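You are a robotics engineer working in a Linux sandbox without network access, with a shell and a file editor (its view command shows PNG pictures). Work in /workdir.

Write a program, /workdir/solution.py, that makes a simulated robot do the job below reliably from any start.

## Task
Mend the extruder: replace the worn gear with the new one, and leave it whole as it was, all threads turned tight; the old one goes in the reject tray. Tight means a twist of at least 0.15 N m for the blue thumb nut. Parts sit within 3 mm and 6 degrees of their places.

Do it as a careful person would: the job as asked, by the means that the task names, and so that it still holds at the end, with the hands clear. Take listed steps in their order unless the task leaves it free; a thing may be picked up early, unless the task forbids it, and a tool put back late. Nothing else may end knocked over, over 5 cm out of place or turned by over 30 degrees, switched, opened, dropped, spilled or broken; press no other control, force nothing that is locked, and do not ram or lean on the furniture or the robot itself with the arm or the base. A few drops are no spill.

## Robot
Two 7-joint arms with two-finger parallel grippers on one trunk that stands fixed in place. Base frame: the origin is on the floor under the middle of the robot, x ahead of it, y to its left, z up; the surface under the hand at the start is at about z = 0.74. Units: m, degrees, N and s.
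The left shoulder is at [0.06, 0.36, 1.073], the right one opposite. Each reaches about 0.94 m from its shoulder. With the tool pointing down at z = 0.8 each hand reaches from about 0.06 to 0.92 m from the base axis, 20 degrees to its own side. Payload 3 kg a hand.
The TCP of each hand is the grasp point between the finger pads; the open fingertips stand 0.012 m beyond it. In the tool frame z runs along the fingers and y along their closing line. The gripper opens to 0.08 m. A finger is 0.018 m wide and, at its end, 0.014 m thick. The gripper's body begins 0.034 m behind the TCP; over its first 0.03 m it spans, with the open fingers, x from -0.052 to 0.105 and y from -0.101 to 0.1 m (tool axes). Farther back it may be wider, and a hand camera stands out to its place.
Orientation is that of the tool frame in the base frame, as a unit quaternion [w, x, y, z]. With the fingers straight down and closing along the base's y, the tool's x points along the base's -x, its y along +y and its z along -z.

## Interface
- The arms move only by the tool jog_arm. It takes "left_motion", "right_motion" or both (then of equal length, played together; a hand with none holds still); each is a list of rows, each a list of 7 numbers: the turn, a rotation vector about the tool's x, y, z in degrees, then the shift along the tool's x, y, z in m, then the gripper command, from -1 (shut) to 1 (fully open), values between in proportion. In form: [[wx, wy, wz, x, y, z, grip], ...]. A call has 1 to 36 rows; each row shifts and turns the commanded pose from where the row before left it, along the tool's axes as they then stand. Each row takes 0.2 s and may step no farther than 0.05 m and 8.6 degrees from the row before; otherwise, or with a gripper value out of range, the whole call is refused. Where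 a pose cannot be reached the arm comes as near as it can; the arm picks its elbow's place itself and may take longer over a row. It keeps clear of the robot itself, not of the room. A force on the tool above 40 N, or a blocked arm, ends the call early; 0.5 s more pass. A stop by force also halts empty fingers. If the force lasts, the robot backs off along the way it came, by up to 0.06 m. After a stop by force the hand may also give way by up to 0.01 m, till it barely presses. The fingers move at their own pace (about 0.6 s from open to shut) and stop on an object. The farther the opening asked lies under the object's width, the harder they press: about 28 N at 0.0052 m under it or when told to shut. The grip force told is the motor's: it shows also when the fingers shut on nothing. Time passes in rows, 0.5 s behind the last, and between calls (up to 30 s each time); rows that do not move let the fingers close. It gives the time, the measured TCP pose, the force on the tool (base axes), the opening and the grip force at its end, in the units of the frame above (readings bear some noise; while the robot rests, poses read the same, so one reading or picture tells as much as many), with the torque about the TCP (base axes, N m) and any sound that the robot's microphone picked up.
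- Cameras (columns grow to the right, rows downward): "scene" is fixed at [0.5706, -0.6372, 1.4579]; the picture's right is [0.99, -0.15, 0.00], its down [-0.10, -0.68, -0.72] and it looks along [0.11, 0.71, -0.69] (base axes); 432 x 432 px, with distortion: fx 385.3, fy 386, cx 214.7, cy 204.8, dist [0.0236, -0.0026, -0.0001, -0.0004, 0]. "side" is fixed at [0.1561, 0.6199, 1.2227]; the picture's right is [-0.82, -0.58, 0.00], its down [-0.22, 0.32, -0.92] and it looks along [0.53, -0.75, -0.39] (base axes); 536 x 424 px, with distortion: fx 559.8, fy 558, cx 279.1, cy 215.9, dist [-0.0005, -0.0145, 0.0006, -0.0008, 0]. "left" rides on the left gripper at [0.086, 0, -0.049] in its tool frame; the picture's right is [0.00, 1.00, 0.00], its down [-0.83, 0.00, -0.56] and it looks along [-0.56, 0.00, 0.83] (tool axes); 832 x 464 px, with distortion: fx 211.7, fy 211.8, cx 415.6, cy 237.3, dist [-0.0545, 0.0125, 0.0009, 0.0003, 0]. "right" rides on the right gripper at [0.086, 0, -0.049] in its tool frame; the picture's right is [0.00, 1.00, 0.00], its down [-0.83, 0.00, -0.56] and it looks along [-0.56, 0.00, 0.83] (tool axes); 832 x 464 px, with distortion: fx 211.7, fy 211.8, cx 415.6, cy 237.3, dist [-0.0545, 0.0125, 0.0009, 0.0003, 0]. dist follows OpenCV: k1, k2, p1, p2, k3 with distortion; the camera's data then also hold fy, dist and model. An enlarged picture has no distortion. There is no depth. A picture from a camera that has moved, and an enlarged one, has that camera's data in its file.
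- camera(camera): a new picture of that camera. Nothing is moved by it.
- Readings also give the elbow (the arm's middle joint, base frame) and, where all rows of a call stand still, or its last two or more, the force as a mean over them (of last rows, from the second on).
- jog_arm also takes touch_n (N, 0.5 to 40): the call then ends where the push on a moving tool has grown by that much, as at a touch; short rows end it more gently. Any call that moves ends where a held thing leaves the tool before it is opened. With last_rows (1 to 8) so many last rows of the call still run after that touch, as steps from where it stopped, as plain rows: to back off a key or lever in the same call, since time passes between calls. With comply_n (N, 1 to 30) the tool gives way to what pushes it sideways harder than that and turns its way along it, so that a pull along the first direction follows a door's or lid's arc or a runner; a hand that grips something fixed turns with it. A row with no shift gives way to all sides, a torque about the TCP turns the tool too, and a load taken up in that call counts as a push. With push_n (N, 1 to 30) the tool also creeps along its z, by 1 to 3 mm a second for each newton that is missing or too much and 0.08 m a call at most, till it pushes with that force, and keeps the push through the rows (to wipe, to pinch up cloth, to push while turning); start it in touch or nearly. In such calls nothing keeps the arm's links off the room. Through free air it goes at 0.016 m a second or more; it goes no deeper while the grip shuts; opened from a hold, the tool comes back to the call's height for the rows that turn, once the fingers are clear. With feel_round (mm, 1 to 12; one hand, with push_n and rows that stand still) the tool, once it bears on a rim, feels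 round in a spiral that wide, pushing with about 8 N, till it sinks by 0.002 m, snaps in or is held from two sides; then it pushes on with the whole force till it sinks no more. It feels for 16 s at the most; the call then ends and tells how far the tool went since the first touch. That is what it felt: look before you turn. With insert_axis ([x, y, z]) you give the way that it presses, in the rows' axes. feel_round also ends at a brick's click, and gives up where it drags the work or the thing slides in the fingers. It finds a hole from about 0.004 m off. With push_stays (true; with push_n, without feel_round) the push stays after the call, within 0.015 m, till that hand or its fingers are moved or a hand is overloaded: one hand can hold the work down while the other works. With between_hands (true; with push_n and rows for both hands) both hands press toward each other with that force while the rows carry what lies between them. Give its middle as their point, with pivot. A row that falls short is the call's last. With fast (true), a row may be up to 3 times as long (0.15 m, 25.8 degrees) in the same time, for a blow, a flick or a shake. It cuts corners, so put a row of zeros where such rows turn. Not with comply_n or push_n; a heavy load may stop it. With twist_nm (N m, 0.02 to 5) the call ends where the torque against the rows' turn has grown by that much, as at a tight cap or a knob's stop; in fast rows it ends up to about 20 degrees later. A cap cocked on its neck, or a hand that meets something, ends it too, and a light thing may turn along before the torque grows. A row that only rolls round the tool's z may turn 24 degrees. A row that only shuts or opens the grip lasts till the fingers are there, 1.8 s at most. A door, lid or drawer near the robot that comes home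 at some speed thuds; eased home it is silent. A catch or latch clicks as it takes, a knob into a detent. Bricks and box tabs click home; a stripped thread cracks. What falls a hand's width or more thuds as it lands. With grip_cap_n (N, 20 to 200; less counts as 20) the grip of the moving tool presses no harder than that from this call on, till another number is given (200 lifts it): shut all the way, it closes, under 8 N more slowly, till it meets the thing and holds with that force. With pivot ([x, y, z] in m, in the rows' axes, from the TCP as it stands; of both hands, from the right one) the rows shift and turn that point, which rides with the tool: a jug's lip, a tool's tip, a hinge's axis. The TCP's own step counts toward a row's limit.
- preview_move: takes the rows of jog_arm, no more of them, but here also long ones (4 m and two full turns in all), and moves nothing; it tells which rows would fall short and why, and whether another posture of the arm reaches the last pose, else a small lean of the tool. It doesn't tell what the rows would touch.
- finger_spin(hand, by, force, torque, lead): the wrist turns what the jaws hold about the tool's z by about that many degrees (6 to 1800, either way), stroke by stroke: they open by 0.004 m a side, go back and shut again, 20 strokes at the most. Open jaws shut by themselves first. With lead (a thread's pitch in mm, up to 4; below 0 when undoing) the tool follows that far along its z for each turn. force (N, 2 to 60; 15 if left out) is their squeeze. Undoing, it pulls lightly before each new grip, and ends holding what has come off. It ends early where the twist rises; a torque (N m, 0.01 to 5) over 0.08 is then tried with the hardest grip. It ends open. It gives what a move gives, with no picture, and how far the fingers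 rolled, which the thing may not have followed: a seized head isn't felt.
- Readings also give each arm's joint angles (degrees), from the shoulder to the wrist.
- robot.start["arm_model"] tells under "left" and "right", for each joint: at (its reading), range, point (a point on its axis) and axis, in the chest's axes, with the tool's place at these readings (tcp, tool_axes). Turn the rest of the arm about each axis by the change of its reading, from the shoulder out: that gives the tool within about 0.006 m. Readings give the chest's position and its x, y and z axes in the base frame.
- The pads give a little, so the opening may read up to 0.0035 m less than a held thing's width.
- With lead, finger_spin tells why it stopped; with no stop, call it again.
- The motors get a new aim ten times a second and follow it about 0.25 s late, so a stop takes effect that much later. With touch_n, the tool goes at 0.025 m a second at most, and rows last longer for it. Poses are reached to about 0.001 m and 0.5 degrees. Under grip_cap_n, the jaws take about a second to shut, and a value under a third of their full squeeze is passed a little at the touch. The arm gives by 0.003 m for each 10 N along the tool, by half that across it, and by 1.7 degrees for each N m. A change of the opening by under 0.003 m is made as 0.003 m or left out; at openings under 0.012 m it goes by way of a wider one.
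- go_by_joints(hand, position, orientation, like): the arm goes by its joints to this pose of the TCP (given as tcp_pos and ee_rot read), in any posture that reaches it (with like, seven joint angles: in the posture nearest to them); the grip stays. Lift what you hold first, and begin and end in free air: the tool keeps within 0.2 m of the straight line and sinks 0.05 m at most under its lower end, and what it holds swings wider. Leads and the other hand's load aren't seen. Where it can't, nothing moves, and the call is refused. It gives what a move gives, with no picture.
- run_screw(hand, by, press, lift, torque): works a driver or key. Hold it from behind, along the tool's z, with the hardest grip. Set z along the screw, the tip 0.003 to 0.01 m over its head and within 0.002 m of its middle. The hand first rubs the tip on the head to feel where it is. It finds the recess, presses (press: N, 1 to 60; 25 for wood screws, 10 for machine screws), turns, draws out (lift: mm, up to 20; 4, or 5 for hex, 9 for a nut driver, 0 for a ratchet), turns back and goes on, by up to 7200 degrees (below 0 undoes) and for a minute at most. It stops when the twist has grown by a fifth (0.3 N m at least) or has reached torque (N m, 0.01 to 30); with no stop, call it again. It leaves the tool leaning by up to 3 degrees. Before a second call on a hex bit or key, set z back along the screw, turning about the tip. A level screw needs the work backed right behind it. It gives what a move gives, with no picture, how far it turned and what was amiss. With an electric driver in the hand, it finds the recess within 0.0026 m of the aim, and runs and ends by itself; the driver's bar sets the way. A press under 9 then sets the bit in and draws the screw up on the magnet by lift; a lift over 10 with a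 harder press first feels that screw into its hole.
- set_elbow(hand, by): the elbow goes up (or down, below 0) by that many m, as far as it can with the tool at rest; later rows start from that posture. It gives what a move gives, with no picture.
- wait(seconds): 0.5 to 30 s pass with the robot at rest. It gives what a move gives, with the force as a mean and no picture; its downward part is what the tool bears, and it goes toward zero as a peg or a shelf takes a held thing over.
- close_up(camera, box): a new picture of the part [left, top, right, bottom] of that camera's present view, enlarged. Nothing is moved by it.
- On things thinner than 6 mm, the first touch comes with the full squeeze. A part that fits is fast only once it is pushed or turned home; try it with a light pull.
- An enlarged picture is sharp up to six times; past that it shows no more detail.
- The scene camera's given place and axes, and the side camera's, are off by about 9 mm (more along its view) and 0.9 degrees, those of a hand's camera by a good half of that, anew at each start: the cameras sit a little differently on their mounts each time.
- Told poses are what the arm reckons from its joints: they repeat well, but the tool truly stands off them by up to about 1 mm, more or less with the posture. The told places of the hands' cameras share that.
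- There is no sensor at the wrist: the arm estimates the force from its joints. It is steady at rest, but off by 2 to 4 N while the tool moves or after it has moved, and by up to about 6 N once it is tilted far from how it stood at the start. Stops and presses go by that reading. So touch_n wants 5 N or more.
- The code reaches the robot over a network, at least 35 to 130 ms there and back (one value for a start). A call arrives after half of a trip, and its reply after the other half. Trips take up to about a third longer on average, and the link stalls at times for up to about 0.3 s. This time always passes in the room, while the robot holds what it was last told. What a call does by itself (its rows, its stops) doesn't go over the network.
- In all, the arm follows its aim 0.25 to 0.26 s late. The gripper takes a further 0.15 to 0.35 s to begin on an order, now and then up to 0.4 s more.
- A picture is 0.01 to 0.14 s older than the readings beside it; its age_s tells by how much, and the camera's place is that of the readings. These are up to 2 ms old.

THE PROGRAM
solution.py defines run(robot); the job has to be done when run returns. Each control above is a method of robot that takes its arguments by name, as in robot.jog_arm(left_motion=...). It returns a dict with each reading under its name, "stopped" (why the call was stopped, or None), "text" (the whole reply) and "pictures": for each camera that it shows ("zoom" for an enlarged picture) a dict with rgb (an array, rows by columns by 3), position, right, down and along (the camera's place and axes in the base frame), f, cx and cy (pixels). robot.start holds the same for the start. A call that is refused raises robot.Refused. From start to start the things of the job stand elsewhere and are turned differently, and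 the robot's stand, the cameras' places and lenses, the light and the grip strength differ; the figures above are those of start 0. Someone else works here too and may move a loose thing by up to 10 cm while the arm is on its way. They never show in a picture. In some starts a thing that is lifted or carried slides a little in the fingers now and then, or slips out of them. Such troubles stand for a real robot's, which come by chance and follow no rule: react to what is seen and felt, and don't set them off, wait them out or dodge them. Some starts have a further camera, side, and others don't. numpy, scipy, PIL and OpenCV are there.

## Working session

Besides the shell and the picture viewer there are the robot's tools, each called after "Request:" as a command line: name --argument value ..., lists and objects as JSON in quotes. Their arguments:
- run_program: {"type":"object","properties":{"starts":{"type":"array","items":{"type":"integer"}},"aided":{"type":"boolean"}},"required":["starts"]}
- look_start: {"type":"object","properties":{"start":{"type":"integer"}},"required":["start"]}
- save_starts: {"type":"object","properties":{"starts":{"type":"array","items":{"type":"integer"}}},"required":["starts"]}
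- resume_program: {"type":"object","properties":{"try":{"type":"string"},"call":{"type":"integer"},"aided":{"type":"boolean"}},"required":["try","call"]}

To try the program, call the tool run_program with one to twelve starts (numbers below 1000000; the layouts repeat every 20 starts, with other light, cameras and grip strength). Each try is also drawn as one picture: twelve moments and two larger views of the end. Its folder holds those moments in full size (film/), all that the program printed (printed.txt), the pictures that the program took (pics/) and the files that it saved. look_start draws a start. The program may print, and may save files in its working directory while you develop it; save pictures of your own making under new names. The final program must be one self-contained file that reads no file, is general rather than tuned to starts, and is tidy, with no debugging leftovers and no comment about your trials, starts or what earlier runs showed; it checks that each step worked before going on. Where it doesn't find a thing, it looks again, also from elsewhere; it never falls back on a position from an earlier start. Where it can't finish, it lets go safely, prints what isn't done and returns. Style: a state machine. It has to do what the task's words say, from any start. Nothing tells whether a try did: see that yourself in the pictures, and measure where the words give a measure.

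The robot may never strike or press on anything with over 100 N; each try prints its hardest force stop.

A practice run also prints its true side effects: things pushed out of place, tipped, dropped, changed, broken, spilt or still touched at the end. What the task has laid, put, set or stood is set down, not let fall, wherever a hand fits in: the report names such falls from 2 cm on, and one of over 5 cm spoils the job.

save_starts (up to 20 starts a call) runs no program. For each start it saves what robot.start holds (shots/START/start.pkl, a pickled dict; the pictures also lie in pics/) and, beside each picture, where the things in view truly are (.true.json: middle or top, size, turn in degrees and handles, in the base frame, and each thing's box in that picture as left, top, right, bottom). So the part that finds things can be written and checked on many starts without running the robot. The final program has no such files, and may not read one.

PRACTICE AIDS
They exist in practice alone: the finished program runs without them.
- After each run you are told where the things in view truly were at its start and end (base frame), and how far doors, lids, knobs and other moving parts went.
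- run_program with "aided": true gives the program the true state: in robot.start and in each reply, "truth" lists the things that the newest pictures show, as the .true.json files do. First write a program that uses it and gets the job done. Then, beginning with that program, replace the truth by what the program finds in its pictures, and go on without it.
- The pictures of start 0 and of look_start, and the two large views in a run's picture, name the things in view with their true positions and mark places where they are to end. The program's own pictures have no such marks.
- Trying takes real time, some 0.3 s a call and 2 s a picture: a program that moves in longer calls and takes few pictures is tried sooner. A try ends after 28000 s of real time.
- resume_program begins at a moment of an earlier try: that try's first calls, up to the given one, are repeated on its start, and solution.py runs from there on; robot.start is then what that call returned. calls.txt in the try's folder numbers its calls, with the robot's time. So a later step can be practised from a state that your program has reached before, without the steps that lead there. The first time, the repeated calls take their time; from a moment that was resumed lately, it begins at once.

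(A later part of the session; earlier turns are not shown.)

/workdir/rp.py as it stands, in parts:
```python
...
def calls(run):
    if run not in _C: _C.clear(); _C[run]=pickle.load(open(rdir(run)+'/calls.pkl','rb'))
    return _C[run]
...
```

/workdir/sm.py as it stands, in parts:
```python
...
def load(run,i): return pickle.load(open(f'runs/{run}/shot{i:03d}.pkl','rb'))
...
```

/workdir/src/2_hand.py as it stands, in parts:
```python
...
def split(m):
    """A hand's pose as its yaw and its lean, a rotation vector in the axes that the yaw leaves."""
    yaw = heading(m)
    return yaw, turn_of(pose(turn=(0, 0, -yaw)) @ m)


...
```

Request:
run_program --starts '[20,22,23,24,25,26,27,28,29,30,33,37]' --aided true

```text
start 20: the program ran to its end; ended at 803 s after 501 calls; force stops 0; side effects: none; picture: runs/013_start20/film.png
truly, at the start (base frame, m): new gear middle [0.693, 0.276, 0.756], turned 31.0 degrees; extruder cover middle [0.685, 0.0, 0.83], turned -90.0 degrees; blue thumb nut middle [0.685, 0.046, 0.841], turned -90.0 degrees; blue thumb nut middle [0.685, -0.046, 0.841], turned -90.0 degrees; feed wheel middle [0.685, 0.0, 0.848], turned -90.0 degrees; worn gear middle [0.685, 0.0, 0.81], turned -90.0 degrees; scrap top [0.615, -0.24, 0.752], turned -90.0 degrees; reject tray middle [0.615, -0.24, 0.76], turned -90.0 degrees; extruder body middle [0.685, 0.0, 0.799], turned -90.0 degrees; extruder parts board middle [0.685, 0.0, 0.748], turned -90.0 degrees
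truly, at the end (base frame, m): new gear middle [0.683, -0.001, 0.81], turned 34.0 degrees; extruder cover middle [0.684, 0.0, 0.83], turned -87.0 degrees; blue thumb nut middle [0.681, 0.045, 0.841], turned 104.0 degrees; blue thumb nut middle [0.687, -0.047, 0.841], turned 105.0 degrees; feed wheel middle [0.684, -0.001, 0.848], turned -86.0 degrees; worn gear middle [0.614, -0.241, 0.76], turned -90.0 degrees; scrap top [0.615, -0.24, 0.752], turned -90.0 degrees; reject tray middle [0.615, -0.24, 0.76], turned -90.0 degrees
FIT: the feed wheel does not go on its pin
Done: the new gear is in, the extruder is whole and the worn gear is in the reject tray.

start 22: the program ran to its end; ended at 773 s after 481 calls; force stops 0; side effects: none; picture: runs/013_start22/film.png
truly, at the start (base frame, m): new gear middle [0.645, 0.184, 0.756], turned -171.0 degrees; extruder cover middle [0.635, -0.05, 0.83], turned -90.0 degrees; blue thumb nut middle [0.635, -0.004, 0.841], turned -90.0 degrees; blue thumb nut middle [0.635, -0.096, 0.841], turned -90.0 degrees; feed wheel middle [0.635, -0.05, 0.848], turned -90.0 degrees; worn gear middle [0.635, -0.05, 0.81], turned -90.0 degrees; scrap top [0.565, -0.29, 0.752], turned -90.0 degrees; extruder body middle [0.635, -0.05, 0.799], turned -90.0 degrees; reject tray middle [0.565, -0.29, 0.76], turned -90.0 degrees; extruder parts board middle [0.635, -0.05, 0.748], turned -90.0 degrees
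truly, at the end (base frame, m): new gear middle [0.629, -0.055, 0.81], turned -170.0 degrees; extruder cover middle [0.629, -0.055, 0.83], turned -90.0 degrees; blue thumb nut middle [0.628, -0.008, 0.841], turned 103.0 degrees; blue thumb nut middle [0.629, -0.1, 0.841], turned 99.0 degrees; feed wheel middle [0.629, -0.054, 0.848], turned -89.0 degrees; worn gear middle [0.566, -0.291, 0.76], turned -88.0 degrees; scrap top [0.565, -0.29, 0.752], turned -90.0 degrees; reject tray middle [0.565, -0.29, 0.76], turned -90.0 degrees
Done: the new gear is in, the extruder is whole and the worn gear is in the reject tray.

start 23: the program ran to its end; ended at 962 s after 616 calls; force stops 0; side effects: none; picture: runs/013_start23/film.png
truly, at the start (base frame, m): new gear middle [0.567, 0.199, 0.756], turned -53.0 degrees; extruder cover middle [0.535, 0.0, 0.83], turned -90.0 degrees; blue thumb nut middle [0.535, 0.046, 0.841], turned -90.0 degrees; blue thumb nut middle [0.535, -0.046, 0.841], turned -90.0 degrees; feed wheel middle [0.535, 0.0, 0.848], turned -90.0 degrees; worn gear middle [0.535, 0.0, 0.81], turned -90.0 degrees; scrap top [0.529, -0.136, 0.752], turned -169.0 degrees; reject tray middle [0.529, -0.136, 0.76], turned -169.0 degrees; extruder body middle [0.535, 0.0, 0.799], turned -90.0 degrees; extruder parts board middle [0.535, 0.0, 0.748], turned -90.0 degrees; extruder leaflet middle [0.882, -0.065, 0.873], turned -102.0 degrees
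truly, at the end (base frame, m): new gear middle [0.532, 0.003, 0.81], turned -56.0 degrees; extruder cover middle [0.533, 0.003, 0.83], turned -91.0 degrees; blue thumb nut middle [0.533, 0.049, 0.841], turned 140.0 degrees; blue thumb nut middle [0.531, -0.043, 0.841], turned 94.0 degrees; feed wheel middle [0.532, 0.003, 0.848], turned -91.0 degrees; worn gear middle [0.53, -0.138, 0.76], turned -87.0 degrees; scrap top [0.529, -0.136, 0.752], turned -169.0 degrees; reject tray middle [0.529, -0.136, 0.76], turned -169.0 degrees
FIT: the thumb nut is not in its place
TAKE_OFF: the thumb nut is not on the extruder
Done: the new gear is in, the extruder is whole and the worn gear is in the reject tray.

start 24: the program ran to its end; ended at 1721 s after 989 calls; force stops 2, the hardest at 40 N; side effects: none; picture: runs/013_start24/film.png
truly, at the start (base frame, m): new gear middle [0.434, 0.259, 0.756], turned 33.0 degrees; extruder cover middle [0.485, 0.1, 0.83], turned -90.0 degrees; blue thumb nut middle [0.485, 0.146, 0.841], turned -90.0 degrees; blue thumb nut middle [0.485, 0.054, 0.841], turned -90.0 degrees; feed wheel middle [0.485, 0.1, 0.848], turned -90.0 degrees; worn gear middle [0.485, 0.1, 0.81], turned -90.0 degrees; scrap top [0.415, -0.14, 0.752], turned -90.0 degrees; reject tray middle [0.415, -0.14, 0.76], turned -90.0 degrees; extruder body middle [0.485, 0.1, 0.799], turned -90.0 degrees; extruder parts board middle [0.485, 0.1, 0.748], turned -90.0 degrees
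truly, at the end (base frame, m): new gear middle [0.47, 0.093, 0.81], turned 33.0 degrees; extruder cover middle [0.469, 0.093, 0.83], turned -86.0 degrees; blue thumb nut middle [0.466, 0.139, 0.841], turned -36.0 degrees; blue thumb nut middle [0.483, 0.218, 0.755], turned -118.0 degrees; feed wheel middle [0.405, 0.206, 0.755], turned -90.0 degrees; worn gear middle [0.416, -0.144, 0.76], turned -78.0 degrees; scrap top [0.416, -0.142, 0.752], turned -90.0 degrees; yellow cloth middle [0.659, -0.531, 0.761], its own corners [[0.602, -0.595, 0.741], [0.577, -0.528, 0.741], [0.732, -0.54, 0.741], [0.708, -0.645, 0.742]], 24% lying open; reject tray middle [0.416, -0.142, 0.76], turned -90.0 degrees; extruder body middle [0.469, 0.093, 0.799], turned -86.0 degrees
PICK_UP: the bearing is not where it was
FIT: the thumb nut is not in its place
TAKE_OFF: the thumb nut is not on the extruder
FIT: the left hand was stopped in row 7 (left hand): the force on the tool passed its limit at 40 N (the readings are from after the stop); the commanded pose is now the measured one
FIT: the thumb nut is not in its place
FIT: the thumb nut is not in its place
TAKE_OFF: the thumb nut is not on the extruder
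FIT: the left hand was stopped in row 7 (left hand): the force on the tool passed its limit at 40 N (the readings are from after the stop); the commanded pose is now the measured one
FIT: the thumb nut does not come tight
Not done: the thumb nut does not come tight. Still to do: fit the thumb nut, fit the thumb nut, fit the feed wheel.

start 25: the program ran to its end; ended at 828 s after 508 calls; force stops 0; side effects: none; picture: runs/013_start25/film.png
truly, at the start (base frame, m): new gear middle [0.59, 0.284, 0.756], turned 14.0 degrees; extruder cover middle [0.685, 0.1, 0.83], turned -90.0 degrees; blue thumb nut middle [0.685, 0.146, 0.841], turned -90.0 degrees; blue thumb nut middle [0.685, 0.054, 0.841], turned -90.0 degrees; feed wheel middle [0.685, 0.1, 0.848], turned -90.0 degrees; worn gear middle [0.685, 0.1, 0.81], turned -90.0 degrees; scrap top [0.615, -0.14, 0.752], turned -90.0 degrees; reject tray middle [0.615, -0.14, 0.76], turned -90.0 degrees; extruder body middle [0.685, 0.1, 0.799], turned -90.0 degrees
truly, at the end (base frame, m): new gear middle [0.682, 0.098, 0.81], turned 13.0 degrees; extruder cover middle [0.683, 0.098, 0.83], turned -91.0 degrees; blue thumb nut middle [0.683, 0.144, 0.841], turned 103.0 degrees; blue thumb nut middle [0.681, 0.052, 0.841], turned 98.0 degrees; feed wheel middle [0.682, 0.098, 0.848], turned -91.0 degrees; worn gear middle [0.615, -0.14, 0.76], turned -90.0 degrees; scrap top [0.615, -0.14, 0.752], turned -90.0 degrees
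FIT: the thumb nut sits badly in the fingers and is taken up anew
Done: the new gear is in, the extruder is whole and the worn gear is in the reject tray.

start 26: the program ran to its end; ended at 1007 s after 625 calls; force stops 0; side effects: none; picture: runs/013_start26/film.png
truly, at the start (base frame, m): new gear middle [0.637, 0.267, 0.756], turned 135.0 degrees; extruder cover middle [0.635, 0.05, 0.83], turned -90.0 degrees; blue thumb nut middle [0.635, 0.096, 0.841], turned -90.0 degrees; blue thumb nut middle [0.635, 0.004, 0.841], turned -90.0 degrees; feed wheel middle [0.635, 0.05, 0.848], turned -90.0 degrees; worn gear middle [0.635, 0.05, 0.81], turned -90.0 degrees; scrap top [0.565, -0.19, 0.752], turned -90.0 degrees; reject tray middle [0.565, -0.19, 0.76], turned -90.0 degrees; extruder body middle [0.635, 0.05, 0.799], turned -90.0 degrees; extruder parts board middle [0.635, 0.05, 0.748], turned -90.0 degrees
truly, at the end (base frame, m): new gear middle [0.64, 0.067, 0.81], turned 136.0 degrees; extruder cover middle [0.64, 0.067, 0.83], turned -88.0 degrees; blue thumb nut middle [0.638, 0.113, 0.841], turned 58.0 degrees; blue thumb nut middle [0.637, 0.172, 0.755], turned -122.0 degrees; feed wheel middle [0.541, 0.154, 0.755], turned -90.0 degrees; worn gear middle [0.566, -0.193, 0.76], turned -90.0 degrees; scrap top [0.566, -0.191, 0.752], turned -90.0 degrees; reject tray middle [0.566, -0.191, 0.76], turned -90.0 degrees
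FIT: the thumb nut is not in its place
TAKE_OFF: the thumb nut is not on the extruder
SEARCH: the left hand does not get to its aim
FIT: the thumb nut is not in its place
Not done: the thumb nut lies where the hand does not fit. Still to do: fit the thumb nut, fit the feed wheel.

start 27: the program ran to its end; ended at 784 s after 484 calls; force stops 0; side effects: none; picture: runs/013_start27/film.png
truly, at the start (base frame, m): new gear middle [0.579, 0.307, 0.756], turned -81.0 degrees; extruder cover middle [0.685, 0.05, 0.83], turned -90.0 degrees; blue thumb nut middle [0.685, 0.096, 0.841], turned -90.0 degrees; blue thumb nut middle [0.685, 0.004, 0.841], turned -90.0 degrees; feed wheel middle [0.685, 0.05, 0.848], turned -90.0 degrees; worn gear middle [0.685, 0.05, 0.81], turned -90.0 degrees; scrap top [0.615, -0.19, 0.752], turned -90.0 degrees; reject tray middle [0.615, -0.19, 0.76], turned -90.0 degrees; extruder body middle [0.685, 0.05, 0.799], turned -90.0 degrees; extruder parts board middle [0.685, 0.05, 0.748], turned -90.0 degrees
truly, at the end (base frame, m): new gear middle [0.681, 0.047, 0.81], turned -105.0 degrees; extruder cover middle [0.682, 0.047, 0.83], turned -92.0 degrees; blue thumb nut middle [0.683, 0.094, 0.841], turned 101.0 degrees; blue thumb nut middle [0.68, 0.002, 0.841], turned 103.0 degrees; feed wheel middle [0.681, 0.048, 0.848], turned -92.0 degrees; worn gear middle [0.616, -0.192, 0.76], turned -89.0 degrees; scrap top [0.615, -0.19, 0.752], turned -90.0 degrees; reject tray middle [0.615, -0.19, 0.76], turned -90.0 degrees
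PICK_UP: the new gear is not where it was
Done: the new gear is in, the extruder is whole and the worn gear is in the reject tray.

start 28: the program ran to its end; ended at 1286 s after 742 calls; force stops 0; side effects: none; picture: runs/013_start28/film.png
truly, at the start (base frame, m): new gear middle [0.47, 0.343, 0.756], turned 92.0 degrees; extruder cover middle [0.485, 0.1, 0.83], turned -90.0 degrees; blue thumb nut middle [0.485, 0.146, 0.841], turned -90.0 degrees; blue thumb nut middle [0.485, 0.054, 0.841], turned -90.0 degrees; feed wheel middle [0.485, 0.1, 0.848], turned -90.0 degrees; worn gear middle [0.485, 0.1, 0.81], turned -90.0 degrees; scrap top [0.468, -0.035, 0.752], turned -163.0 degrees; reject tray middle [0.468, -0.035, 0.76], turned -163.0 degrees; extruder body middle [0.485, 0.1, 0.799], turned -90.0 degrees; extruder parts board middle [0.485, 0.1, 0.748], turned -90.0 degrees; extruder leaflet middle [0.804, 0.042, 0.873], turned -81.0 degrees
truly, at the end (base frame, m): new gear middle [0.481, 0.092, 0.81], turned 86.0 degrees; extruder cover middle [0.481, 0.092, 0.83], turned -98.0 degrees; blue thumb nut middle [0.487, 0.138, 0.841], turned 99.0 degrees; blue thumb nut middle [0.474, 0.047, 0.841], turned -127.0 degrees; feed wheel middle [0.48, 0.093, 0.848], turned -98.0 degrees; worn gear middle [0.469, -0.034, 0.76], turned -88.0 degrees; scrap top [0.468, -0.034, 0.752], turned -163.0 degrees; yellow cloth middle [0.659, -0.53, 0.761], its own corners [[0.602, -0.594, 0.741], [0.577, -0.527, 0.741], [0.732, -0.539, 0.741], [0.708, -0.645, 0.742]], 24% lying open; extruder body middle [0.48, 0.093, 0.799], turned -98.0 degrees
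FIT: the thumb nut does not come tight
FIT: the thumb nut does not come tight
Done: the new gear is in, the extruder is whole and the worn gear is in the reject tray.

start 29: the program ran to its end; ended at 793 s after 503 calls; force stops 0; side effects: none; picture: runs/013_start29/film.png
truly, at the start (base frame, m): new gear middle [0.546, 0.339, 0.756], turned -22.0 degrees; extruder cover middle [0.535, 0.15, 0.83], turned -90.0 degrees; blue thumb nut middle [0.535, 0.196, 0.841], turned -90.0 degrees; blue thumb nut middle [0.535, 0.104, 0.841], turned -90.0 degrees; feed wheel middle [0.535, 0.15, 0.848], turned -90.0 degrees; scrap top [0.465, -0.09, 0.752], turned -90.0 degrees; reject tray middle [0.465, -0.09, 0.76], turned -90.0 degrees; extruder body middle [0.535, 0.15, 0.799], turned -90.0 degrees; extruder parts board middle [0.535, 0.15, 0.748], turned -90.0 degrees
truly, at the end (base frame, m): new gear middle [0.534, 0.15, 0.81], turned -24.0 degrees; extruder cover middle [0.535, 0.15, 0.83], turned -91.0 degrees; blue thumb nut middle [0.535, 0.196, 0.841], turned 83.0 degrees; blue thumb nut middle [0.533, 0.104, 0.841], turned 99.0 degrees; feed wheel middle [0.534, 0.15, 0.848], turned -92.0 degrees; worn gear middle [0.467, -0.093, 0.76], turned -88.0 degrees; scrap top [0.465, -0.09, 0.752], turned -90.0 degrees; extruder body middle [0.534, 0.15, 0.799], turned -91.0 degrees; yellow cloth middle [0.709, -0.48, 0.761], its own corners [[0.652, -0.544, 0.741], [0.627, -0.477, 0.741], [0.782, -0.489, 0.741], [0.758, -0.595, 0.742]], 24% lying open; extruder parts board middle [0.535, 0.15, 0.748], turned -90.0 degrees
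PARK: the thumb nut did not come to stand
PICK_UP: the bearing slipped from the fingers
Done: the new gear is in, the extruder is whole and the worn gear is in the reject tray.

start 30: the program ran to its end; ended at 799 s after 501 calls; force stops 0; side effects: none; picture: runs/013_start30/film.png
truly, at the start (base frame, m): new gear middle [0.621, 0.334, 0.756], turned -155.0 degrees; extruder cover middle [0.585, 0.15, 0.83], turned -90.0 degrees; blue thumb nut middle [0.585, 0.196, 0.841], turned -90.0 degrees; blue thumb nut middle [0.585, 0.104, 0.841], turned -90.0 degrees; feed wheel middle [0.585, 0.15, 0.848], turned -90.0 degrees; worn gear middle [0.585, 0.15, 0.81], turned -90.0 degrees; scrap top [0.515, -0.09, 0.752], turned -90.0 degrees; reject tray middle [0.515, -0.09, 0.76], turned -90.0 degrees; extruder body middle [0.585, 0.15, 0.799], turned -90.0 degrees; extruder parts board middle [0.585, 0.15, 0.748], turned -90.0 degrees
truly, at the end (base frame, m): new gear middle [0.584, 0.147, 0.81], turned -158.0 degrees; extruder cover middle [0.584, 0.147, 0.83], turned -92.0 degrees; blue thumb nut middle [0.586, 0.193, 0.841], turned 105.0 degrees; blue thumb nut middle [0.583, 0.101, 0.841], turned 109.0 degrees; feed wheel middle [0.584, 0.147, 0.848], turned -92.0 degrees; worn gear middle [0.516, -0.091, 0.76], turned -67.0 degrees; scrap top [0.515, -0.09, 0.752], turned -90.0 degrees; extruder body middle [0.584, 0.147, 0.799], turned -92.0 degrees
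REJECT: the worn gear slipped from the fingers
FIT: the thumb nut sits badly in the fingers and is taken up anew
Done: the new gear is in, the extruder is whole and the worn gear is in the reject tray.

start 33: the program ran to its end; ended at 787 s after 486 calls; force stops 0; side effects: none; picture: runs/013_start33/film.png
truly, at the start (base frame, m): new gear middle [0.664, 0.392, 0.756], turned 123.0 degrees; extruder cover middle [0.635, 0.15, 0.83], turned -90.0 degrees; blue thumb nut middle [0.635, 0.196, 0.841], turned -90.0 degrees; blue thumb nut middle [0.635, 0.104, 0.841], turned -90.0 degrees; feed wheel middle [0.635, 0.15, 0.848], turned -90.0 degrees; worn gear middle [0.635, 0.15, 0.81], turned -90.0 degrees; scrap top [0.565, -0.09, 0.752], turned -90.0 degrees; reject tray middle [0.565, -0.09, 0.76], turned -90.0 degrees; extruder body middle [0.635, 0.15, 0.799], turned -90.0 degrees; extruder parts board middle [0.635, 0.15, 0.748], turned -90.0 degrees
truly, at the end (base frame, m): new gear middle [0.633, 0.148, 0.81], turned 132.0 degrees; extruder cover middle [0.633, 0.148, 0.83], turned -91.0 degrees; blue thumb nut middle [0.633, 0.194, 0.841], turned 122.0 degrees; blue thumb nut middle [0.633, 0.102, 0.841], turned 107.0 degrees; feed wheel middle [0.633, 0.148, 0.848], turned -90.0 degrees; worn gear middle [0.565, -0.09, 0.76], turned -89.0 degrees; scrap top [0.565, -0.09, 0.752], turned -90.0 degrees
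PICK_UP: the thumb nut is not where it was
Done: the new gear is in, the extruder is whole and the worn gear is in the reject tray.

start 37: the program ran to its end; ended at 872 s after 534 calls; force stops 0; side effects: none; picture: runs/013_start37/film.png
truly, at the start (base frame, m): new gear middle [0.697, 0.157, 0.756], turned 5.0 degrees; extruder cover middle [0.635, 0.0, 0.83], turned -90.0 degrees; blue thumb nut middle [0.635, 0.046, 0.841], turned -90.0 degrees; blue thumb nut middle [0.635, -0.046, 0.841], turned -90.0 degrees; feed wheel middle [0.635, 0.0, 0.848], turned -90.0 degrees; worn gear middle [0.635, 0.0, 0.81], turned -90.0 degrees; scrap top [0.565, -0.24, 0.752], turned -90.0 degrees; reject tray middle [0.565, -0.24, 0.76], turned -90.0 degrees; extruder body middle [0.635, 0.0, 0.799], turned -90.0 degrees; extruder parts board middle [0.635, 0.0, 0.748], turned -90.0 degrees
truly, at the end (base frame, m): new gear middle [0.631, -0.005, 0.81], turned 13.0 degrees; extruder cover middle [0.631, -0.005, 0.83], turned -93.0 degrees; blue thumb nut middle [0.634, 0.041, 0.841], turned 89.0 degrees; blue thumb nut middle [0.629, -0.05, 0.841], turned 121.0 degrees; feed wheel middle [0.631, -0.005, 0.848], turned -93.0 degrees; worn gear middle [0.566, -0.241, 0.76], turned -89.0 degrees; scrap top [0.565, -0.24, 0.752], turned -90.0 degrees; reject tray middle [0.565, -0.24, 0.76], turned -90.0 degrees
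FIT: the new gear does not go on its pin
PICK_UP: the cover slipped from the fingers
Done: the new gear is in, the extruder is whole and the worn gear is in the reject tray.
```

```bash
cd /workdir; cat > lg.sh <<'E'
#!/bin/bash
# lg.sh run from to : log lines between call numbers
awk -v a=$2 -v b=$3 '/^#/{n=substr($1,2)+0} n>=a&&n<=b' /workdir/runs/*$1/log.txt | sed -e 's/_run_code\///' -e 's/  */ /g' -e 's/(the readings.*//' -e 's/the force on the tool changed by as much as was asked.*/TOUCH/' -e 's/the torque.*/TWIST/' | cut -c1-${4:-175}
E
chmod +x lg.sh; for r in runs/013_*; do echo $r; awk '/^#/{n=$1} /^!!/{print "  ",n,$0}' $r/log.txt | grep -v "find_extruder\|check_grip" | cut -c1-120; done
```

```text
runs/013_start20
   #459 !! fit Mishap the feed wheel does not go on its pin
runs/013_start22
runs/013_start23
   #375 !! fit Mishap the thumb nut is not in its place
   #380 !! take_off Mishap the thumb nut is not on the extruder
runs/013_start24
   #251 !! pick_up Mishap the bearing is not where it was
   #364 !! fit Mishap the thumb nut is not in its place
   #369 !! take_off Mishap the thumb nut is not on the extruder
   #497 !! fit Mishap the left hand was stopped in row 7 (left hand): the force on the tool passed its limit at 40 N (th
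   #598 !! fit Mishap the thumb nut is not in its place
   #720 !! fit Mishap the thumb nut is not in its place
   #725 !! take_off Mishap the thumb nut is not on the extruder
   #844 !! fit Mishap the left hand was stopped in row 7 (left hand): the force on the tool passed its limit at 40 N (th
   #982 !! fit Mishap the thumb nut does not come tight
runs/013_start25
runs/013_start26
   #393 !! fit Mishap the thumb nut is not in its place
   #398 !! take_off Mishap the thumb nut is not on the extruder
   #419 !! search Mishap the left hand does not get to its aim
   #518 !! fit Mishap the thumb nut is not in its place
   #618 !! pick_up GiveUp the thumb nut lies where the hand does not fit
runs/013_start27
   #214 !! pick_up Mishap the new gear is not where it was
runs/013_start28
   #458 !! fit Mishap the thumb nut does not come tight
   #597 !! fit Mishap the thumb nut does not come tight
runs/013_start29
   #136 !! park Mishap the thumb nut did not come to stand
   #254 !! pick_up Mishap the bearing slipped from the fingers
runs/013_start30
   #210 !! reject Mishap the worn gear slipped from the fingers
runs/013_start33
   #286 !! pick_up Mishap the thumb nut is not where it was
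runs/013_start37
   #238 !! fit Mishap the new gear does not go on its pin
   #291 !! pick_up Mishap the cover slipped from the fingers
```

```bash
cd /workdir && ./lg.sh 013_start23 318 392 | grep -v "reach/go\|regrip_nut/grip\|take_off/unscrew/regrip\|screw_on/regrip_nut"
```

```text
#319 502s fit/screw_on/feel l [535.5 46.8 853.8] y-90.4 j7 -55.7 F [-1.3, 1.1, 0.0] Mz -0.01 op 0.0232 29.7 TOUCH
#320 504s fit/screw_on l [534.2 49.1 853.8] y59.7 j7 81.6 F [-6.1, 10.3, 1.0] Mz -0.32 op 0.0232 29.6 
#321 506s fit/screw_on l [534.9 48.9 852.6] y179.7 j7 -138.4 F [-4.3, 6.5, -1.3] Mz 0.1 op 0.0232 30.1 
#322 507s screw_on/comes_up/shift l [534.9 47.9 853.7] y179.8 j7 -138.0 F [-1.0, 4.6, -9.0] Mz -0.04 op 0.0229 29.8 
#323 508s screw_on/comes_up/shift l [535.5 48.8 853.1] y179.9 j7 -138.3 F [-5.1, 7.2, 0.5] Mz 0.01 op 0.0229 29.6 
#326 516s fit/screw_on/turn_nut l [537.6 49. 851.6] y179.9 j7 -137.2 F [3.5, 5.1, -0.9] Mz 0.04 op 0.0229 30.1 
#330 524s fit/screw_on/turn_nut l [537.3 49.4 851.7] y179.3 j7 -137.2 F [1.7, 4.1, -1.9] Mz -0.02 op 0.0226 29.8 
#334 533s fit/screw_on/turn_nut l [537.9 50. 849.9] y179.5 j7 -137.1 F [1.3, 6.7, 0.2] Mz 0.08 op 0.0226 30.3 
#338 541s fit/screw_on/turn_nut l [536.6 49.9 849.3] y179.2 j7 -137.4 F [-2.6, 2.3, -1.3] Mz 0.12 op 0.0226 30.0 
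#342 550s fit/screw_on/turn_nut l [537.6 50.2 849.6] y179.5 j7 -137.0 F [-1.8, 4.2, -1.8] Mz 0.06 op 0.0226 29.8 
#346 559s fit/screw_on/turn_nut l [536.3 50. 849.3] y179.4 j7 -137.0 F [-1.8, 3.2, -2.5] Mz -0.07 op 0.0226 29.8 
#347 559s fit/screw_on/twist_on l [536.4 50.1 849.3] y174.5 j7 -141.2 F [-0.7, 1.6, -3.3] Mz 0.02 op 0.0226 29.9 
#348 560s fit/screw_on/twist_on l [536.5 50.1 849.3] y169.4 j7 -145.8 F [-0.2, 1.0, -4.6] Mz 0.03 op 0.0226 30.1 
#349 561s fit/screw_on/twist_on l [536.7 50.2 849.3] y164.5 j7 -150.2 F [-2.4, 1.8, -4.1] Mz -0.07 op 0.0226 29.9 
#350 562s fit/screw_on/twist_on l [536.8 50.3 849.2] y159.5 j7 -154.8 F [-1.8, 2.1, -4.1] Mz 0.06 op 0.0226 29.8 
#351 562s fit/screw_on/twist_on l [536.7 50.3 849. ] y154.5 j7 -159.3 F [-0.6, -0.4, -5.0] Mz -0.13 op 0.0226 29.9 
#352 563s fit/screw_on/twist_on l [536.7 50.3 849. ] y149.4 j7 -163.9 F [0.2, 1.2, -4.0] Mz -0.02 op 0.0226 29.9 
#355 572s fit/screw_on/turn_nut l [536.8 50.2 848.7] y-179.8 j7 -135.6 F [1.0, 0.4, -3.8] Mz -0.01 op 0.0226 30.1 
#356 573s fit/screw_on/twist_on l [536.9 50.2 848.8] y175.6 j7 -139.8 F [-1.0, 0.5, -3.6] Mz 0.07 op 0.0226 29.7 
#357 574s fit/screw_on/twist_on l [537.6 49.9 848.7] y170.7 j7 -144.3 F [0.2, 0.7, -3.8] Mz 0.27 op 0.0226 29.5 
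#358 575s fit/screw_on/twist_on l [537.3 49.8 848.9] y165.6 j7 -148.8 F [3.5, -0.1, -4.8] Mz 0.23 op 0.0229 30.3 
#359 576s fit/screw_on/twist_on l [537.4 49.9 848.8] y160.4 j7 -153.6 F [2.1, 0.3, -5.9] Mz 0.24 op 0.0232 30.3 
#360 576s fit/screw_on/twist_on l [537.3 50. 849. ] y155.3 j7 -158.3 F [2.2, 1.7, -4.4] Mz 0.26 op 0.0232 30.2 
#361 577s fit/screw_on/twist_on l [537.2 50.9 848.8] y150.3 j7 -162.6 F [-1.2, 2.2, -2.1] Mz -0.02 op 0.0229 30.7 
#364 585s fit/screw_on/turn_nut l [535.6 50.9 849.3] y-16.8 j7 13.3 F [-1.4, 2.6, -1.9] Mz -0.22 op 0.0229 29.6 TWIST
#365 586s fit/screw_on/twist_on l [536.4 51.1 849.1] y-20.7 j7 9.5 F [1.2, 1.8, -2.1] Mz 0.28 op 0.0232 30.7 
#366 587s fit/screw_on/twist_on l [536.5 51.3 849.1] y-26.2 j7 4.6 F [0.2, 2.7, -1.5] Mz 0.25 op 0.0232 29.9 
#367 587s fit/screw_on/twist_on l [536.5 51.6 849. ] y-31.2 j7 0.0 F [-1.6, 4.3, 0.5] Mz 0.08 op 0.0232 30.2 
#368 588s fit/screw_on/twist_on l [537.6 51.2 849. ] y-36.3 j7 -4.6 F [0.8, 2.6, -0.9] Mz 0.16 op 0.0229 29.7 
#369 589s fit/screw_on/twist_on l [537.1 51.9 849. ] y-40.9 j7 -8.8 F [2.7, 2.7, -1.4] Mz 0.18 op 0.0226 30.1 
#370 590s fit/screw_on/twist_on l [537.5 51.8 849. ] y-45.5 j7 -12.8 F [-1.3, 4.3, -1.7] Mz 0.35 op 0.0229 30.0 
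#371 591s fit/let_go/grip l [536.5 51.2 849.1] y-46.4 j7 -13.7 F [-2.2, 1.5, -1.7] Mz 0.0 op 0.0377 0.0 
#372 592s travel/rise/go l [536.5 51.6 889.1] y-46.4 j7 -13.6 F [0.5, 1.9, -2.1] Mz -0.02 op 0.0377 0.1 
#373 594s fit/travel/go l [ 5.356e+02 -3.000e-01 9.044e+02] y-89.9 j7 -49.9 F [-1.1, 1.7, -1.3] Mz -0.01 op 0.0377 0.0 
#374 fit/find_extruder/look close_up [347, 115, 485, 303]
 sup [0.78]
 > find_extruder None extruder err [ 0.4 -2.8 1. ] yaw -91.4/-91.0 tilt 0.0/0 at [0.538, 0.004, 0.799]
#375 fit/see_on_pin/look close_up [354, 149, 493, 227]
 sup [0.45]
 sup [0.45]
 > see_on_pin False thumb nut err [1.4 1.4 1. ] yaw -91.4/94.0 tilt 0.0/0 at [0.539, 0.05, 0.841] seat [-4.2 0.7 0. ]
!! fit Mishap the thumb nut is not in its place
== recover thumb nut attempts 1
#376 596s recover/grip l [ 5.356e+02 -3.000e-01 9.045e+02] y-89.9 j7 -49.9 F [-1.1, 1.7, -1.3] Mz -0.01 op 0.0499 0.1 
#377 597s _run_module_as_main/recover r [ 450.1 -400.4 1097.4] y90.2 j7 -93.0 F [1.6, 0.2, 0.9] Mz 0.07 op 0.0322 0.0 
== take_off thumb nut attempts 1
#378 598s take_off/travel/go l [5.383e+02 8.000e-01 9.033e+02] y-91.5 j7 -51.5 F [-0.9, 1.9, -0.3] Mz 0.04 op 0.0377 0.1 
#379 take_off/find_extruder/look close_up [347, 116, 485, 304]
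 sup [0.79]
 > find_extruder None extruder err [ 0.4 -2.5 1.1] yaw -91.5/-91.0 tilt 0.0/0 at [0.538, 0.004, 0.799]
#380 take_off/see_on_pin/look close_up [347, 151, 486, 229]
 sup [0.44]
 sup [0.43]
 > see_on_pin False thumb nut err [1.4 1.7 1.1] yaw -91.5/94.0 tilt 0.0/0 at [0.539, 0.05, 0.841] seat [-4.2 0.7 0. ]
!! take_off Mishap the thumb nut is not on the extruder
== recover thumb nut attempts 2
#381 600s recover/grip l [5.383e+02 8.000e-01 9.034e+02] y-91.5 j7 -51.5 F [-0.9, 2.0, -0.2] Mz 0.06 op 0.0499 0.1 
#382 601s _run_module_as_main/recover r [ 450.1 -400.4 1097.4] y90.2 j7 -93.0 F [1.6, 0.3, 1.0] Mz 0.08 op 0.0322 0.0 
== search thumb nut attempts 2
#383 603s search/travel/go l [538.2 1.9 904.4] y-91.8 j7 -52.3 F [0.6, 1.4, -1.5] Mz 0.05 op 0.0798 0.0 
#384 search/find_extruder/look close_up [347, 116, 486, 304]
 sup [0.98]
 > find_extruder None extruder err [0.5 0.2 0.9] yaw -91.4/-91.0 tilt 0.0/0 at [0.538, 0.004, 0.799]
#385 search/see_on_pin/look close_up [347, 148, 486, 225]
 sup [0.93]
 sup [0.93]
 > see_on_pin True thumb nut err [0.7 0.2 0.7] yaw -91.4/94.0 tilt 0.1/0 at [0.539, 0.05, 0.841] seat [-0. 0. -0.2]
== take_off thumb nut attempts 2
#386 605s take_off/travel/go l [538.9 3.5 904.1] y-91.2 j7 -52.0 F [0.4, 0.5, -1.0] Mz -0.01 op 0.0386 0.1 
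#387 take_off/find_extruder/look close_up [347, 115, 486, 303]
 sup [0.99]
 > find_extruder None extruder err [0.4 0.1 0.9] yaw -91.4/-91.0 tilt 0.0/0 at [0.538, 0.004, 0.799]
#388 take_off/see_on_pin/look close_up [346, 151, 485, 228]
 sup [0.93]
 sup [0.93]
 > see_on_pin True thumb nut err [0.6 0. 0.8] yaw -91.4/94.0 tilt 0.1/0 at [0.539, 0.05, 0.841] seat [-0. 0. -0.]
#389 606s take_off/travel/go l [539.3 50.8 889. ] y-91.2 j7 -56.1 F [-1.1, 1.3, -1.3] Mz -0.07 op 0.0386 0.1 
#390 608s close_on/approach/feel l [540. 50.1 872.1] y-91.7 j7 -56.2 F [-0.4, 1.4, -0.2] Mz 0.03 op 0.0386 0.0 
#391 609s close_on/approach/feel l [539.7 50.2 848.8] y-91.8 j7 -56.1 F [-0.9, 1.0, -0.2] Mz 0.03 op 0.0386 0.1 
```

```bash
cd /workdir && cat > tr.py <<'E'
import sys,pickle,glob,numpy as np
run,a,b=sys.argv[1],int(sys.argv[2]),int(sys.argv[3]); names=sys.argv[4].split(',')
d=glob.glob('/workdir/runs/*'+run)[-1]
L=pickle.load(open(d+'/calls.pkl','rb'))
T={int(l.split()[0][1:]):l.split() for l in open(d+'/log.txt') if l[0]=='#'}
for n in range(a,b+1):
    name,k,r=L[n]
    h='right' if 'right_motion' in k else 'left'
    if h+'_tcp_pos' not in r: continue
    p=np.array(r[h+'_tcp_pos'])
    o=[]
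    for nm in names:
        c=[t for t in r.get('truth',[]) if nm in t['name'] and 'centre' in t]
        if c:
            t=min(c,key=lambda t:np.linalg.norm(np.array(t['centre'])-p)); o.append('%s %s y%d t%d'%(nm,(np.array(t['centre'])*1e3).astype(int).tolist(),t['yaw'],t['tilt']))
    y=[w for w in T[n] if w[0]=='y'][0]
    print(n,T[n][2].split('/')[-1],np.round(p*1e3,1).tolist(),y,'F',r[h+'_wrist_force'],'%.2f'%r[h+'_moment'][2],'op%.1f'%(r[h+'_opening']*1e3),*o)
E
python3 tr.py 013_start23 316 346 nut,body | cut -c1-170;  python3 tr.py 012_start1 444 456 nut,body | cut -c1-170
```

```text
316 feel [535.6, 46.2, 856.9] y-90.0 F [-0.5, 0.1, 0.1] -0.03 op23.2 nut [535, 46, 849] y-119 t0 body [535, 0, 799] y-90 t0
317 go [535.5, 46.2, 857.8] y-90.0 F [0.0, -0.6, -1.9] -0.01 op23.2 nut [535, 46, 850] y-119 t1 body [535, 0, 799] y-90 t0
318 go [535.4, 46.9, 857.5] y-90.4 F [-0.6, 0.6, -0.3] -0.01 op23.2 nut [535, 47, 849] y-120 t0 body [535, 0, 799] y-90 t0
319 feel [535.5, 46.8, 853.8] y-90.4 F [-1.3, 1.1, 0.0] -0.01 op23.2 nut [535, 46, 846] y-120 t0 body [535, 0, 799] y-90 t0
320 screw_on [534.2, 49.1, 853.8] y59.7 F [-6.1, 10.3, 1.0] -0.32 op23.2 nut [532, 46, 846] y-115 t0 body [534, 0, 799] y-87 t0
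321 screw_on [534.9, 48.9, 852.6] y179.7 F [-4.3, 6.5, -1.3] 0.10 op23.2 nut [538, 48, 845] y6 t0 body [537, 2, 799] y-91 t0
322 shift [534.9, 47.9, 853.7] y179.8 F [-1.0, 4.6, -9.0] -0.04 op22.9 nut [538, 48, 846] y6 t0 body [537, 2, 800] y-91 t0
323 shift [535.5, 48.8, 853.1] y179.9 F [-5.1, 7.2, 0.5] 0.01 op22.9 nut [538, 48, 845] y6 t0 body [538, 2, 799] y-91 t0
324 regrip_nut [535.9, 46.5, 852.8] y60.7 F [-1.1, 0.3, -0.2] -0.06 op35.1 nut [538, 48, 845] y6 t0 body [538, 2, 799] y-91 t0
325 grip [537.1, 46.2, 852.7] y60.0 F [1.1, 0.7, -1.6] -0.04 op22.9 nut [538, 48, 845] y7 t0 body [537, 2, 799] y-91 t0
326 turn_nut [537.6, 49.0, 851.6] y179.9 F [3.5, 5.1, -0.9] 0.04 op22.9 nut [535, 48, 845] y128 t0 body [535, 2, 799] y-89 t0
327 regrip_nut [536.2, 47.3, 851.2] y60.9 F [1.0, -0.3, 0.4] -0.09 op34.8 nut [535, 48, 845] y128 t0 body [535, 2, 799] y-89 t0
328 go [536.3, 47.2, 853.0] y59.3 F [0.4, 0.1, -2.1] 0.01 op34.8 nut [535, 48, 845] y128 t0 body [535, 2, 799] y-89 t0
329 grip [535.0, 48.2, 852.6] y59.4 F [-4.0, 4.1, 1.0] -0.04 op22.6 nut [535, 49, 845] y131 t0 body [536, 3, 799] y-89 t0
330 turn_nut [537.3, 49.4, 851.7] y179.3 F [1.7, 4.1, -1.9] -0.02 op22.6 nut [536, 49, 844] y-108 t0 body [536, 3, 799] y-89 t0
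331 regrip_nut [536.3, 47.4, 852.9] y60.5 F [0.0, 0.7, -1.1] 0.00 op34.8 nut [536, 49, 844] y-108 t0 body [536, 3, 799] y-89 t0
332 go [537.0, 48.0, 851.1] y59.5 F [-2.0, -0.3, 0.0] 0.04 op34.8 nut [536, 49, 844] y-108 t0 body [536, 3, 799] y-89 t0
333 grip [535.8, 48.5, 850.7] y59.3 F [-3.5, 2.2, -0.5] 0.09 op22.6 nut [536, 49, 844] y-105 t0 body [536, 3, 799] y-89 t0
334 turn_nut [537.9, 50.0, 849.9] y179.5 F [1.3, 6.7, 0.2] 0.08 op22.6 nut [536, 49, 843] y15 t0 body [537, 3, 799] y-89 t0
335 regrip_nut [537.3, 48.2, 850.5] y60.3 F [-1.3, 0.2, -1.7] -0.02 op34.8 nut [536, 49, 843] y15 t0 body [537, 3, 799] y-89 t0
336 go [537.3, 49.6, 850.4] y59.7 F [-0.7, 0.7, -1.3] 0.02 op34.8 nut [536, 49, 843] y15 t0 body [537, 3, 799] y-89 t0
337 grip [536.9, 50.0, 850.1] y59.7 F [-2.4, 2.3, -1.6] 0.01 op22.6 nut [536, 49, 843] y15 t0 body [537, 3, 799] y-90 t0
338 turn_nut [536.6, 49.9, 849.3] y179.2 F [-2.6, 2.3, -1.3] 0.12 op22.6 nut [536, 49, 843] y134 t0 body [537, 3, 799] y-90 t0
339 regrip_nut [537.5, 50.2, 849.3] y60.7 F [-0.8, 0.9, -1.4] 0.04 op34.8 nut [536, 49, 843] y134 t0 body [537, 3, 799] y-90 t0
340 go [536.5, 49.3, 850.7] y59.7 F [-0.2, 1.5, -1.6] 0.02 op34.8 nut [536, 49, 843] y134 t0 body [537, 3, 799] y-90 t0
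341 grip [536.3, 49.1, 850.4] y59.7 F [-2.1, 3.0, -0.1] 0.05 op22.6 nut [536, 50, 843] y134 t0 body [537, 4, 799] y-90 t0
342 turn_nut [537.6, 50.2, 849.6] y179.5 F [-1.8, 4.2, -1.8] 0.06 op22.6 nut [536, 50, 842] y-106 t0 body [537, 4, 799] y-89 t0
343 regrip_nut [537.3, 48.8, 849.8] y60.7 F [0.1, -0.2, -1.3] -0.05 op34.8 nut [536, 50, 842] y-106 t0 body [537, 4, 799] y-89 t0
344 go [537.0, 50.1, 849.8] y59.3 F [-0.2, 0.1, -0.1] 0.02 op34.8 nut [536, 50, 842] y-106 t0 body [537, 4, 799] y-89 t0
345 grip [536.8, 50.1, 849.8] y59.3 F [-0.8, 1.6, -0.4] 0.01 op22.6 nut [536, 50, 842] y-106 t0 body [537, 4, 799] y-89 t0
346 turn_nut [536.3, 50.0, 849.3] y179.4 F [-1.8, 3.2, -2.5] -0.07 op22.6 nut [536, 50, 841] y14 t0 body [537, 4, 799] y-89 t0
444 go [586.9, 8.3, 856.9] y-91.9 F [1.1, -1.1, -0.4] 0.36 op23.1 nut [587, 8, 849] y-118 t2 body [588, 54, 799] y-92 t0
445 go [586.9, 8.4, 856.8] y-91.9 F [1.1, -1.1, -0.4] 0.36 op23.1 nut [587, 8, 849] y-118 t2 body [588, 54, 799] y-92 t0
446 feel [587.3, 8.2, 853.2] y-91.9 F [1.0, -2.9, 0.1] 0.27 op23.1 nut [587, 8, 846] y-118 t0 body [588, 54, 799] y-92 t0
447 screw_on [589.2, 6.4, 854.5] y57.6 F [8.3, -7.4, -2.8] -0.30 op22.9 nut [592, 11, 847] y-112 t1 body [590, 57, 800] y-87 t1
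448 screw_on [586.3, 5.4, 852.5] y178.5 F [1.1, -7.1, -0.7] 0.25 op22.7 nut [580, 5, 845] y13 t0 body [585, 51, 799] y-96 t0
449 shift [586.3, 6.5, 853.9] y178.4 F [1.0, -6.6, -4.0] 0.21 op22.7 nut [580, 7, 847] y13 t1 body [585, 52, 800] y-96 t1
450 shift [585.7, 5.5, 852.3] y178.4 F [1.7, -7.6, 0.1] 0.20 op22.4 nut [580, 5, 845] y13 t0 body [585, 51, 799] y-96 t0
451 regrip_nut [587.4, 8.6, 852.1] y58.8 F [0.5, -0.8, -0.2] 0.21 op35.4 nut [580, 5, 845] y110 t0 body [585, 51, 799] y-96 t0
452 go [586.7, 8.9, 853.3] y57.4 F [1.6, -2.2, 0.4] 0.17 op35.4 nut [580, 5, 845] y110 t0 body [585, 51, 799] y-96 t0
453 go [586.8, 9.0, 853.2] y57.9 F [0.5, -2.2, 0.7] 0.03 op35.4 nut [580, 5, 845] y110 t0 body [585, 51, 799] y-96 t0
454 grip [585.5, 8.7, 852.1] y58.3 F [-4.9, -1.9, 0.1] 0.06 op22.9 nut [582, 4, 845] y110 t0 body [586, 50, 799] y-95 t0
455 screw_on [584.5, 5.1, 851.7] y178.1 F [-1.9, -7.6, -1.4] 0.13 op22.7 nut [588, 5, 845] y-135 t0 body [590, 50, 800] y-92 t0
456 regrip_nut [587.0, 8.9, 851.7] y58.5 F [0.6, 0.2, -0.7] 0.10 op34.5 nut [588, 4, 845] y-135 t0 body [590, 50, 799] y-92 t0
```

```bash
cd /workdir && python3 - <<'E'
import pickle,glob,numpy as np
for d in sorted(glob.glob('runs/013_*')):
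    L=pickle.load(open(d+'/calls.pkl','rb'))
    T={int(l.split()[0][1:]):l.split() for l in open(d+'/log.txt') if l[0]=='#'}
    o='';prev=''
    for n in range(1,len(L)):
        w=T[n][2] if len(T[n])>2 else ''; r=L[n][2]
        if 'screw_on' not in w or 'left_moment' not in r: continue
        c=[t for t in r['truth'] if 'nut' in t['name']]; p=np.array(r['left_tcp_pos'])
        t=min(c,key=lambda t:np.linalg.norm(np.array(t['centre'])-p)) if c else dict(yaw=999)
        if w.endswith('feel'): o+='\n  #%d g%.0f y%d:'%(n,r['left_finger_force'],t['yaw'])
        if w.endswith('turn_nut'): o+=' %d%s'%(r['left_moment'][2]*100,'*(y%d g%.0f)'%(t['yaw'],r['left_finger_force']) if r['stopped'] else '')
        if w.endswith('twist_on'):
            if not prev.endswith('twist_on'): m=[]
            m.append(r['left_moment'][2]*100)
            if len(m)==6: o+=' [%d y%d]'%(np.mean(m),t['yaw'])
        prev=w
    print(d[-7:],o)
E
```

```text
start20 
  #304 g41 y-119: 2 -12 9*(y-44 g23) -13 -8 0 -6 [3 y46] 9 [-2 y136] 11*(y105 g24) [18 y104]
  #385 g41 y-117: -8 -4 12 -1 -9 15 0 [9 y112] 21*(y126 g24) [19 y105]
start22 
  #302 g34 y-118: 17 7 3 9 6 8 [13 y-15] 14 [20 y105] 8*(y103 g28) [22 y103]
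  #373 g33 y-120: 18 5 15 13 7 -7 [-1 y-15] 33 [21 y105] 27*(y100 g28) [34 y99]
start23 
  #319 g30 y-120: 4 -2 8 12 6 -7 [-1 y-16] -1 [17 y97] -22*(y95 g30) [21 y94]
  #441 g30 y-78: 3 1 -2 3 2 [0 y12] 8 [0 y102] -3 [2 y-168] -11*(y138 g30) [24 y137]
  #525 g30 y-124: -6 0 -11 -1 0 -1 1 3*(y95 g30) [23 y94]
start24 
  #323 g37 y-102: -4 9 28 -11 9 -10 3 [24 y121]
  #428 g37 y-43: -4 3 8 5 0 9 [7 y-163] 3 [-3 y-74] 24 [19 y175] 6*(y174 g29) [16 y175]
  #559 g37 y18: 17 7 4 11 -11 1 8 [20 y-120]
  #655 g37 y80: -14 5 -11 -1 -1 -4 [0 y-131] -12 [0 y-41] -10*(y-55 g21) [14 y-56] -1*(y-60 g20) [18 y-61]
  #793 g37 y19: 1 -8 -2 -9 14 2 [4 y107] 7 [12 y-119] 10*(y-121 g29) [2 y-121]
  #906 g37 y110: 8 23 21 16 7 0 21 8*(y-28 g19) [17 y-29] 13 [25 y-37] 13*(y-37 g21) [20 y-38] -7*(y-36 g20) [21 y-37] 6*(y-35 g20) [19 y-36]
start25 
  #328 g31 y-118: -7 3 -9 3 0 12 [6 y-13] 21 [14 y107] 9*(y105 g25) [24 y104]
  #401 g31 y-121: -7 12 0 4 -6 -3 [0 y-14] 23 [12 y103] -1*(y99 g24) [17 y98]
start26 
  #330 g27 y122: 12 5 24 13 12 [5 y107] 21 [9 y-163] 8*(y-17 g27) [23 y-19] 16 [34 y-24]
  #477 g27 y136: 6 9 5 2 -3 7 12 [22 y-3]
  #577 g27 y-164: 12 9 5 7 4 5 16 [35 y59]
start27 
  #314 g35 y-120: -2*(y-79 g25) -8 -11 -6 -13 6 -7 [1 y-105] 23 [15 y104]
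  #383 g36 y-113: -1 7 -8 10 -11 2 [0 y-14] 20 [12 y109] 3 [19 y103]
start28 
  #303 g39 y-113: -8 0 6 -11 4 -2 -5 5 [3 y109] 21*(y106 g19) [12 y105]
  #375 g39 y-119: -12 -8 -6 -7 -3 -9 -10 [5 y107] -6 [0 y101] 0 [3 y98] -4*(y97 g22) [6 y96] -27 [0 y95] -7*(y95 g20) [4 y94]
  #516 g39 y-49: 0 -4 -6 -5 -10 4 -3*(y-169 g23) [2 y176] -3 [0 y170] 3*(y172 g22) [6 y171] -14*(y-174 g20) [5 y175] 7*(y172 g20) [0 y171] 3 [6 y169]
  #653 g39 y7: -5 -6 -17 -10 -7 -8 -8 -6*(y-117 g20) [12 y-127]
start29 
  #328 g30 y-136: 5 -6 -14 -24 -20 -8 -12 [1 y85] -6*(y103 g30) [4 y85]
  #395 g31 y-118: -10 -22 -18 -10 -22 -15 -10 -34*(y100 g30) [-2 y99] -25*(y113 g30) [3 y99]
start30 
  #354 g35 y-120: -11 -12 -4 0 -7 0 -6 [13 y109]
  #410 g34 y-113: -12 -8 -7 0 -10 0 9 [10 y109]
start33 
  #312 g42 y-105: 1 12 -1 10 1 8 16 [26 y124]
  #367 g42 y-114: -2 11 4 14 19 12 0 [18 y110] 3 [22 y102] -3*(y113 g24) [21 y108] 3*(y122 g20) [27 y107]
start37 
  #348 g31 y-123: 17 21 8 18 11 21 11 [15 y108] 9*(y101 g25) [19 y100] 18 [25 y96] 3*(y95 g25) [19 y95] 23 [29 y88]
  #441 g32 y-101: -2 6 11 0 -10 12 -2 -10*(y131 g25) [27 y121]
```

```bash
cd /workdir && cat > u3.py <<'E'
import pickle,glob,numpy as np
rows=[]
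for d in sorted(glob.glob('runs/01[23]_*')):
    L=pickle.load(open(d+'/calls.pkl','rb'))
    T={int(l.split()[0][1:]):l.split() for l in open(d+'/log.txt') if l[0]=='#'}
    y0=None
    for n in range(1,len(L)):
        w=T[n][2] if len(T[n])>2 else ''; r=L[n][2]
        if 'screw_on' not in w or 'left_moment' not in r: continue
        c=[t for t in r['truth'] if 'nut' in t['name']]; p=np.array(r['left_tcp_pos'])
        b=[t for t in r['truth'] if 'body' in t['name']]
        if not c or not b: continue
        t=min(c,key=lambda t:np.linalg.norm(np.array(t['centre'])-p)); y=t['yaw']-b[0]['yaw']
        if w.endswith('feel'): y0=y; idle=[]; first=True; continue
        if w.endswith('fit/screw_on') and first: first=False; yrev=y; continue
        a=(y0-y-60)%360+60   # forward angle mod 360
        if w.endswith('turn_nut') and not r['stopped'] and len(idle)<5: idle.append(r['left_moment'][2])
        if w.endswith('twist_on') and t['centre'][2]<0.8415:
            rows.append((d[-7:],a,(py-y+180)%360-180,r['left_moment'][2]-np.mean(idle),r['left_finger_force'],(yrev-y0+180)%360-180))
        py=y
A=np.array([r[1:] for r in rows])
print('rev',np.unique(A[:,4],return_counts=True))
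for lo in range(100,156,3):
    m=(A[:,0]>=lo)&(A[:,0]<lo+3); f=m&(A[:,1]>=2)
    if m.any(): print(lo,'n',m.sum(),'mean %.2f'%A[m,2].mean(),'| moving n',f.sum(),'mean %.2f sd %.2f'%(A[f,2].mean(),A[f,2].std()) if f.any() else '')
m=(A[:,0]<100)|(A[:,0]>160); print('free',m.sum(),A[m,2].mean(),A[m,2].std())
E
python3 u3.py
```

```text
rev (array([1., 2., 3.]), array([216, 234,  48]))
100 n 1 mean -0.09 | moving n 1 mean -0.09 sd 0.00
103 n 1 mean 0.00 | moving n 1 mean 0.00 sd 0.00
106 n 2 mean 0.03 | moving n 2 mean 0.03 sd 0.03
109 n 3 mean 0.03 | moving n 3 mean 0.03 sd 0.01
112 n 4 mean 0.13 | moving n 4 mean 0.13 sd 0.08
115 n 3 mean 0.10 | moving n 3 mean 0.10 sd 0.06
118 n 3 mean 0.04 | moving n 3 mean 0.04 sd 0.06
121 n 7 mean 0.10 | moving n 7 mean 0.10 sd 0.10
124 n 19 mean 0.10 | moving n 15 mean 0.12 sd 0.12
127 n 12 mean 0.14 | moving n 12 mean 0.14 sd 0.09
130 n 16 mean 0.21 | moving n 15 mean 0.21 sd 0.11
133 n 38 mean 0.16 | moving n 18 mean 0.18 sd 0.09
136 n 97 mean 0.14 | moving n 13 mean 0.27 sd 0.09
139 n 109 mean 0.15 | moving n 7 mean 0.15 sd 0.12
142 n 77 mean 0.12 | moving n 0 
145 n 17 mean 0.18 | moving n 0 
151 n 1 mean 0.01 | moving n 1 mean 0.01 sd 0.00
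free 87 0.010551724137931035 0.09417552194603945
```

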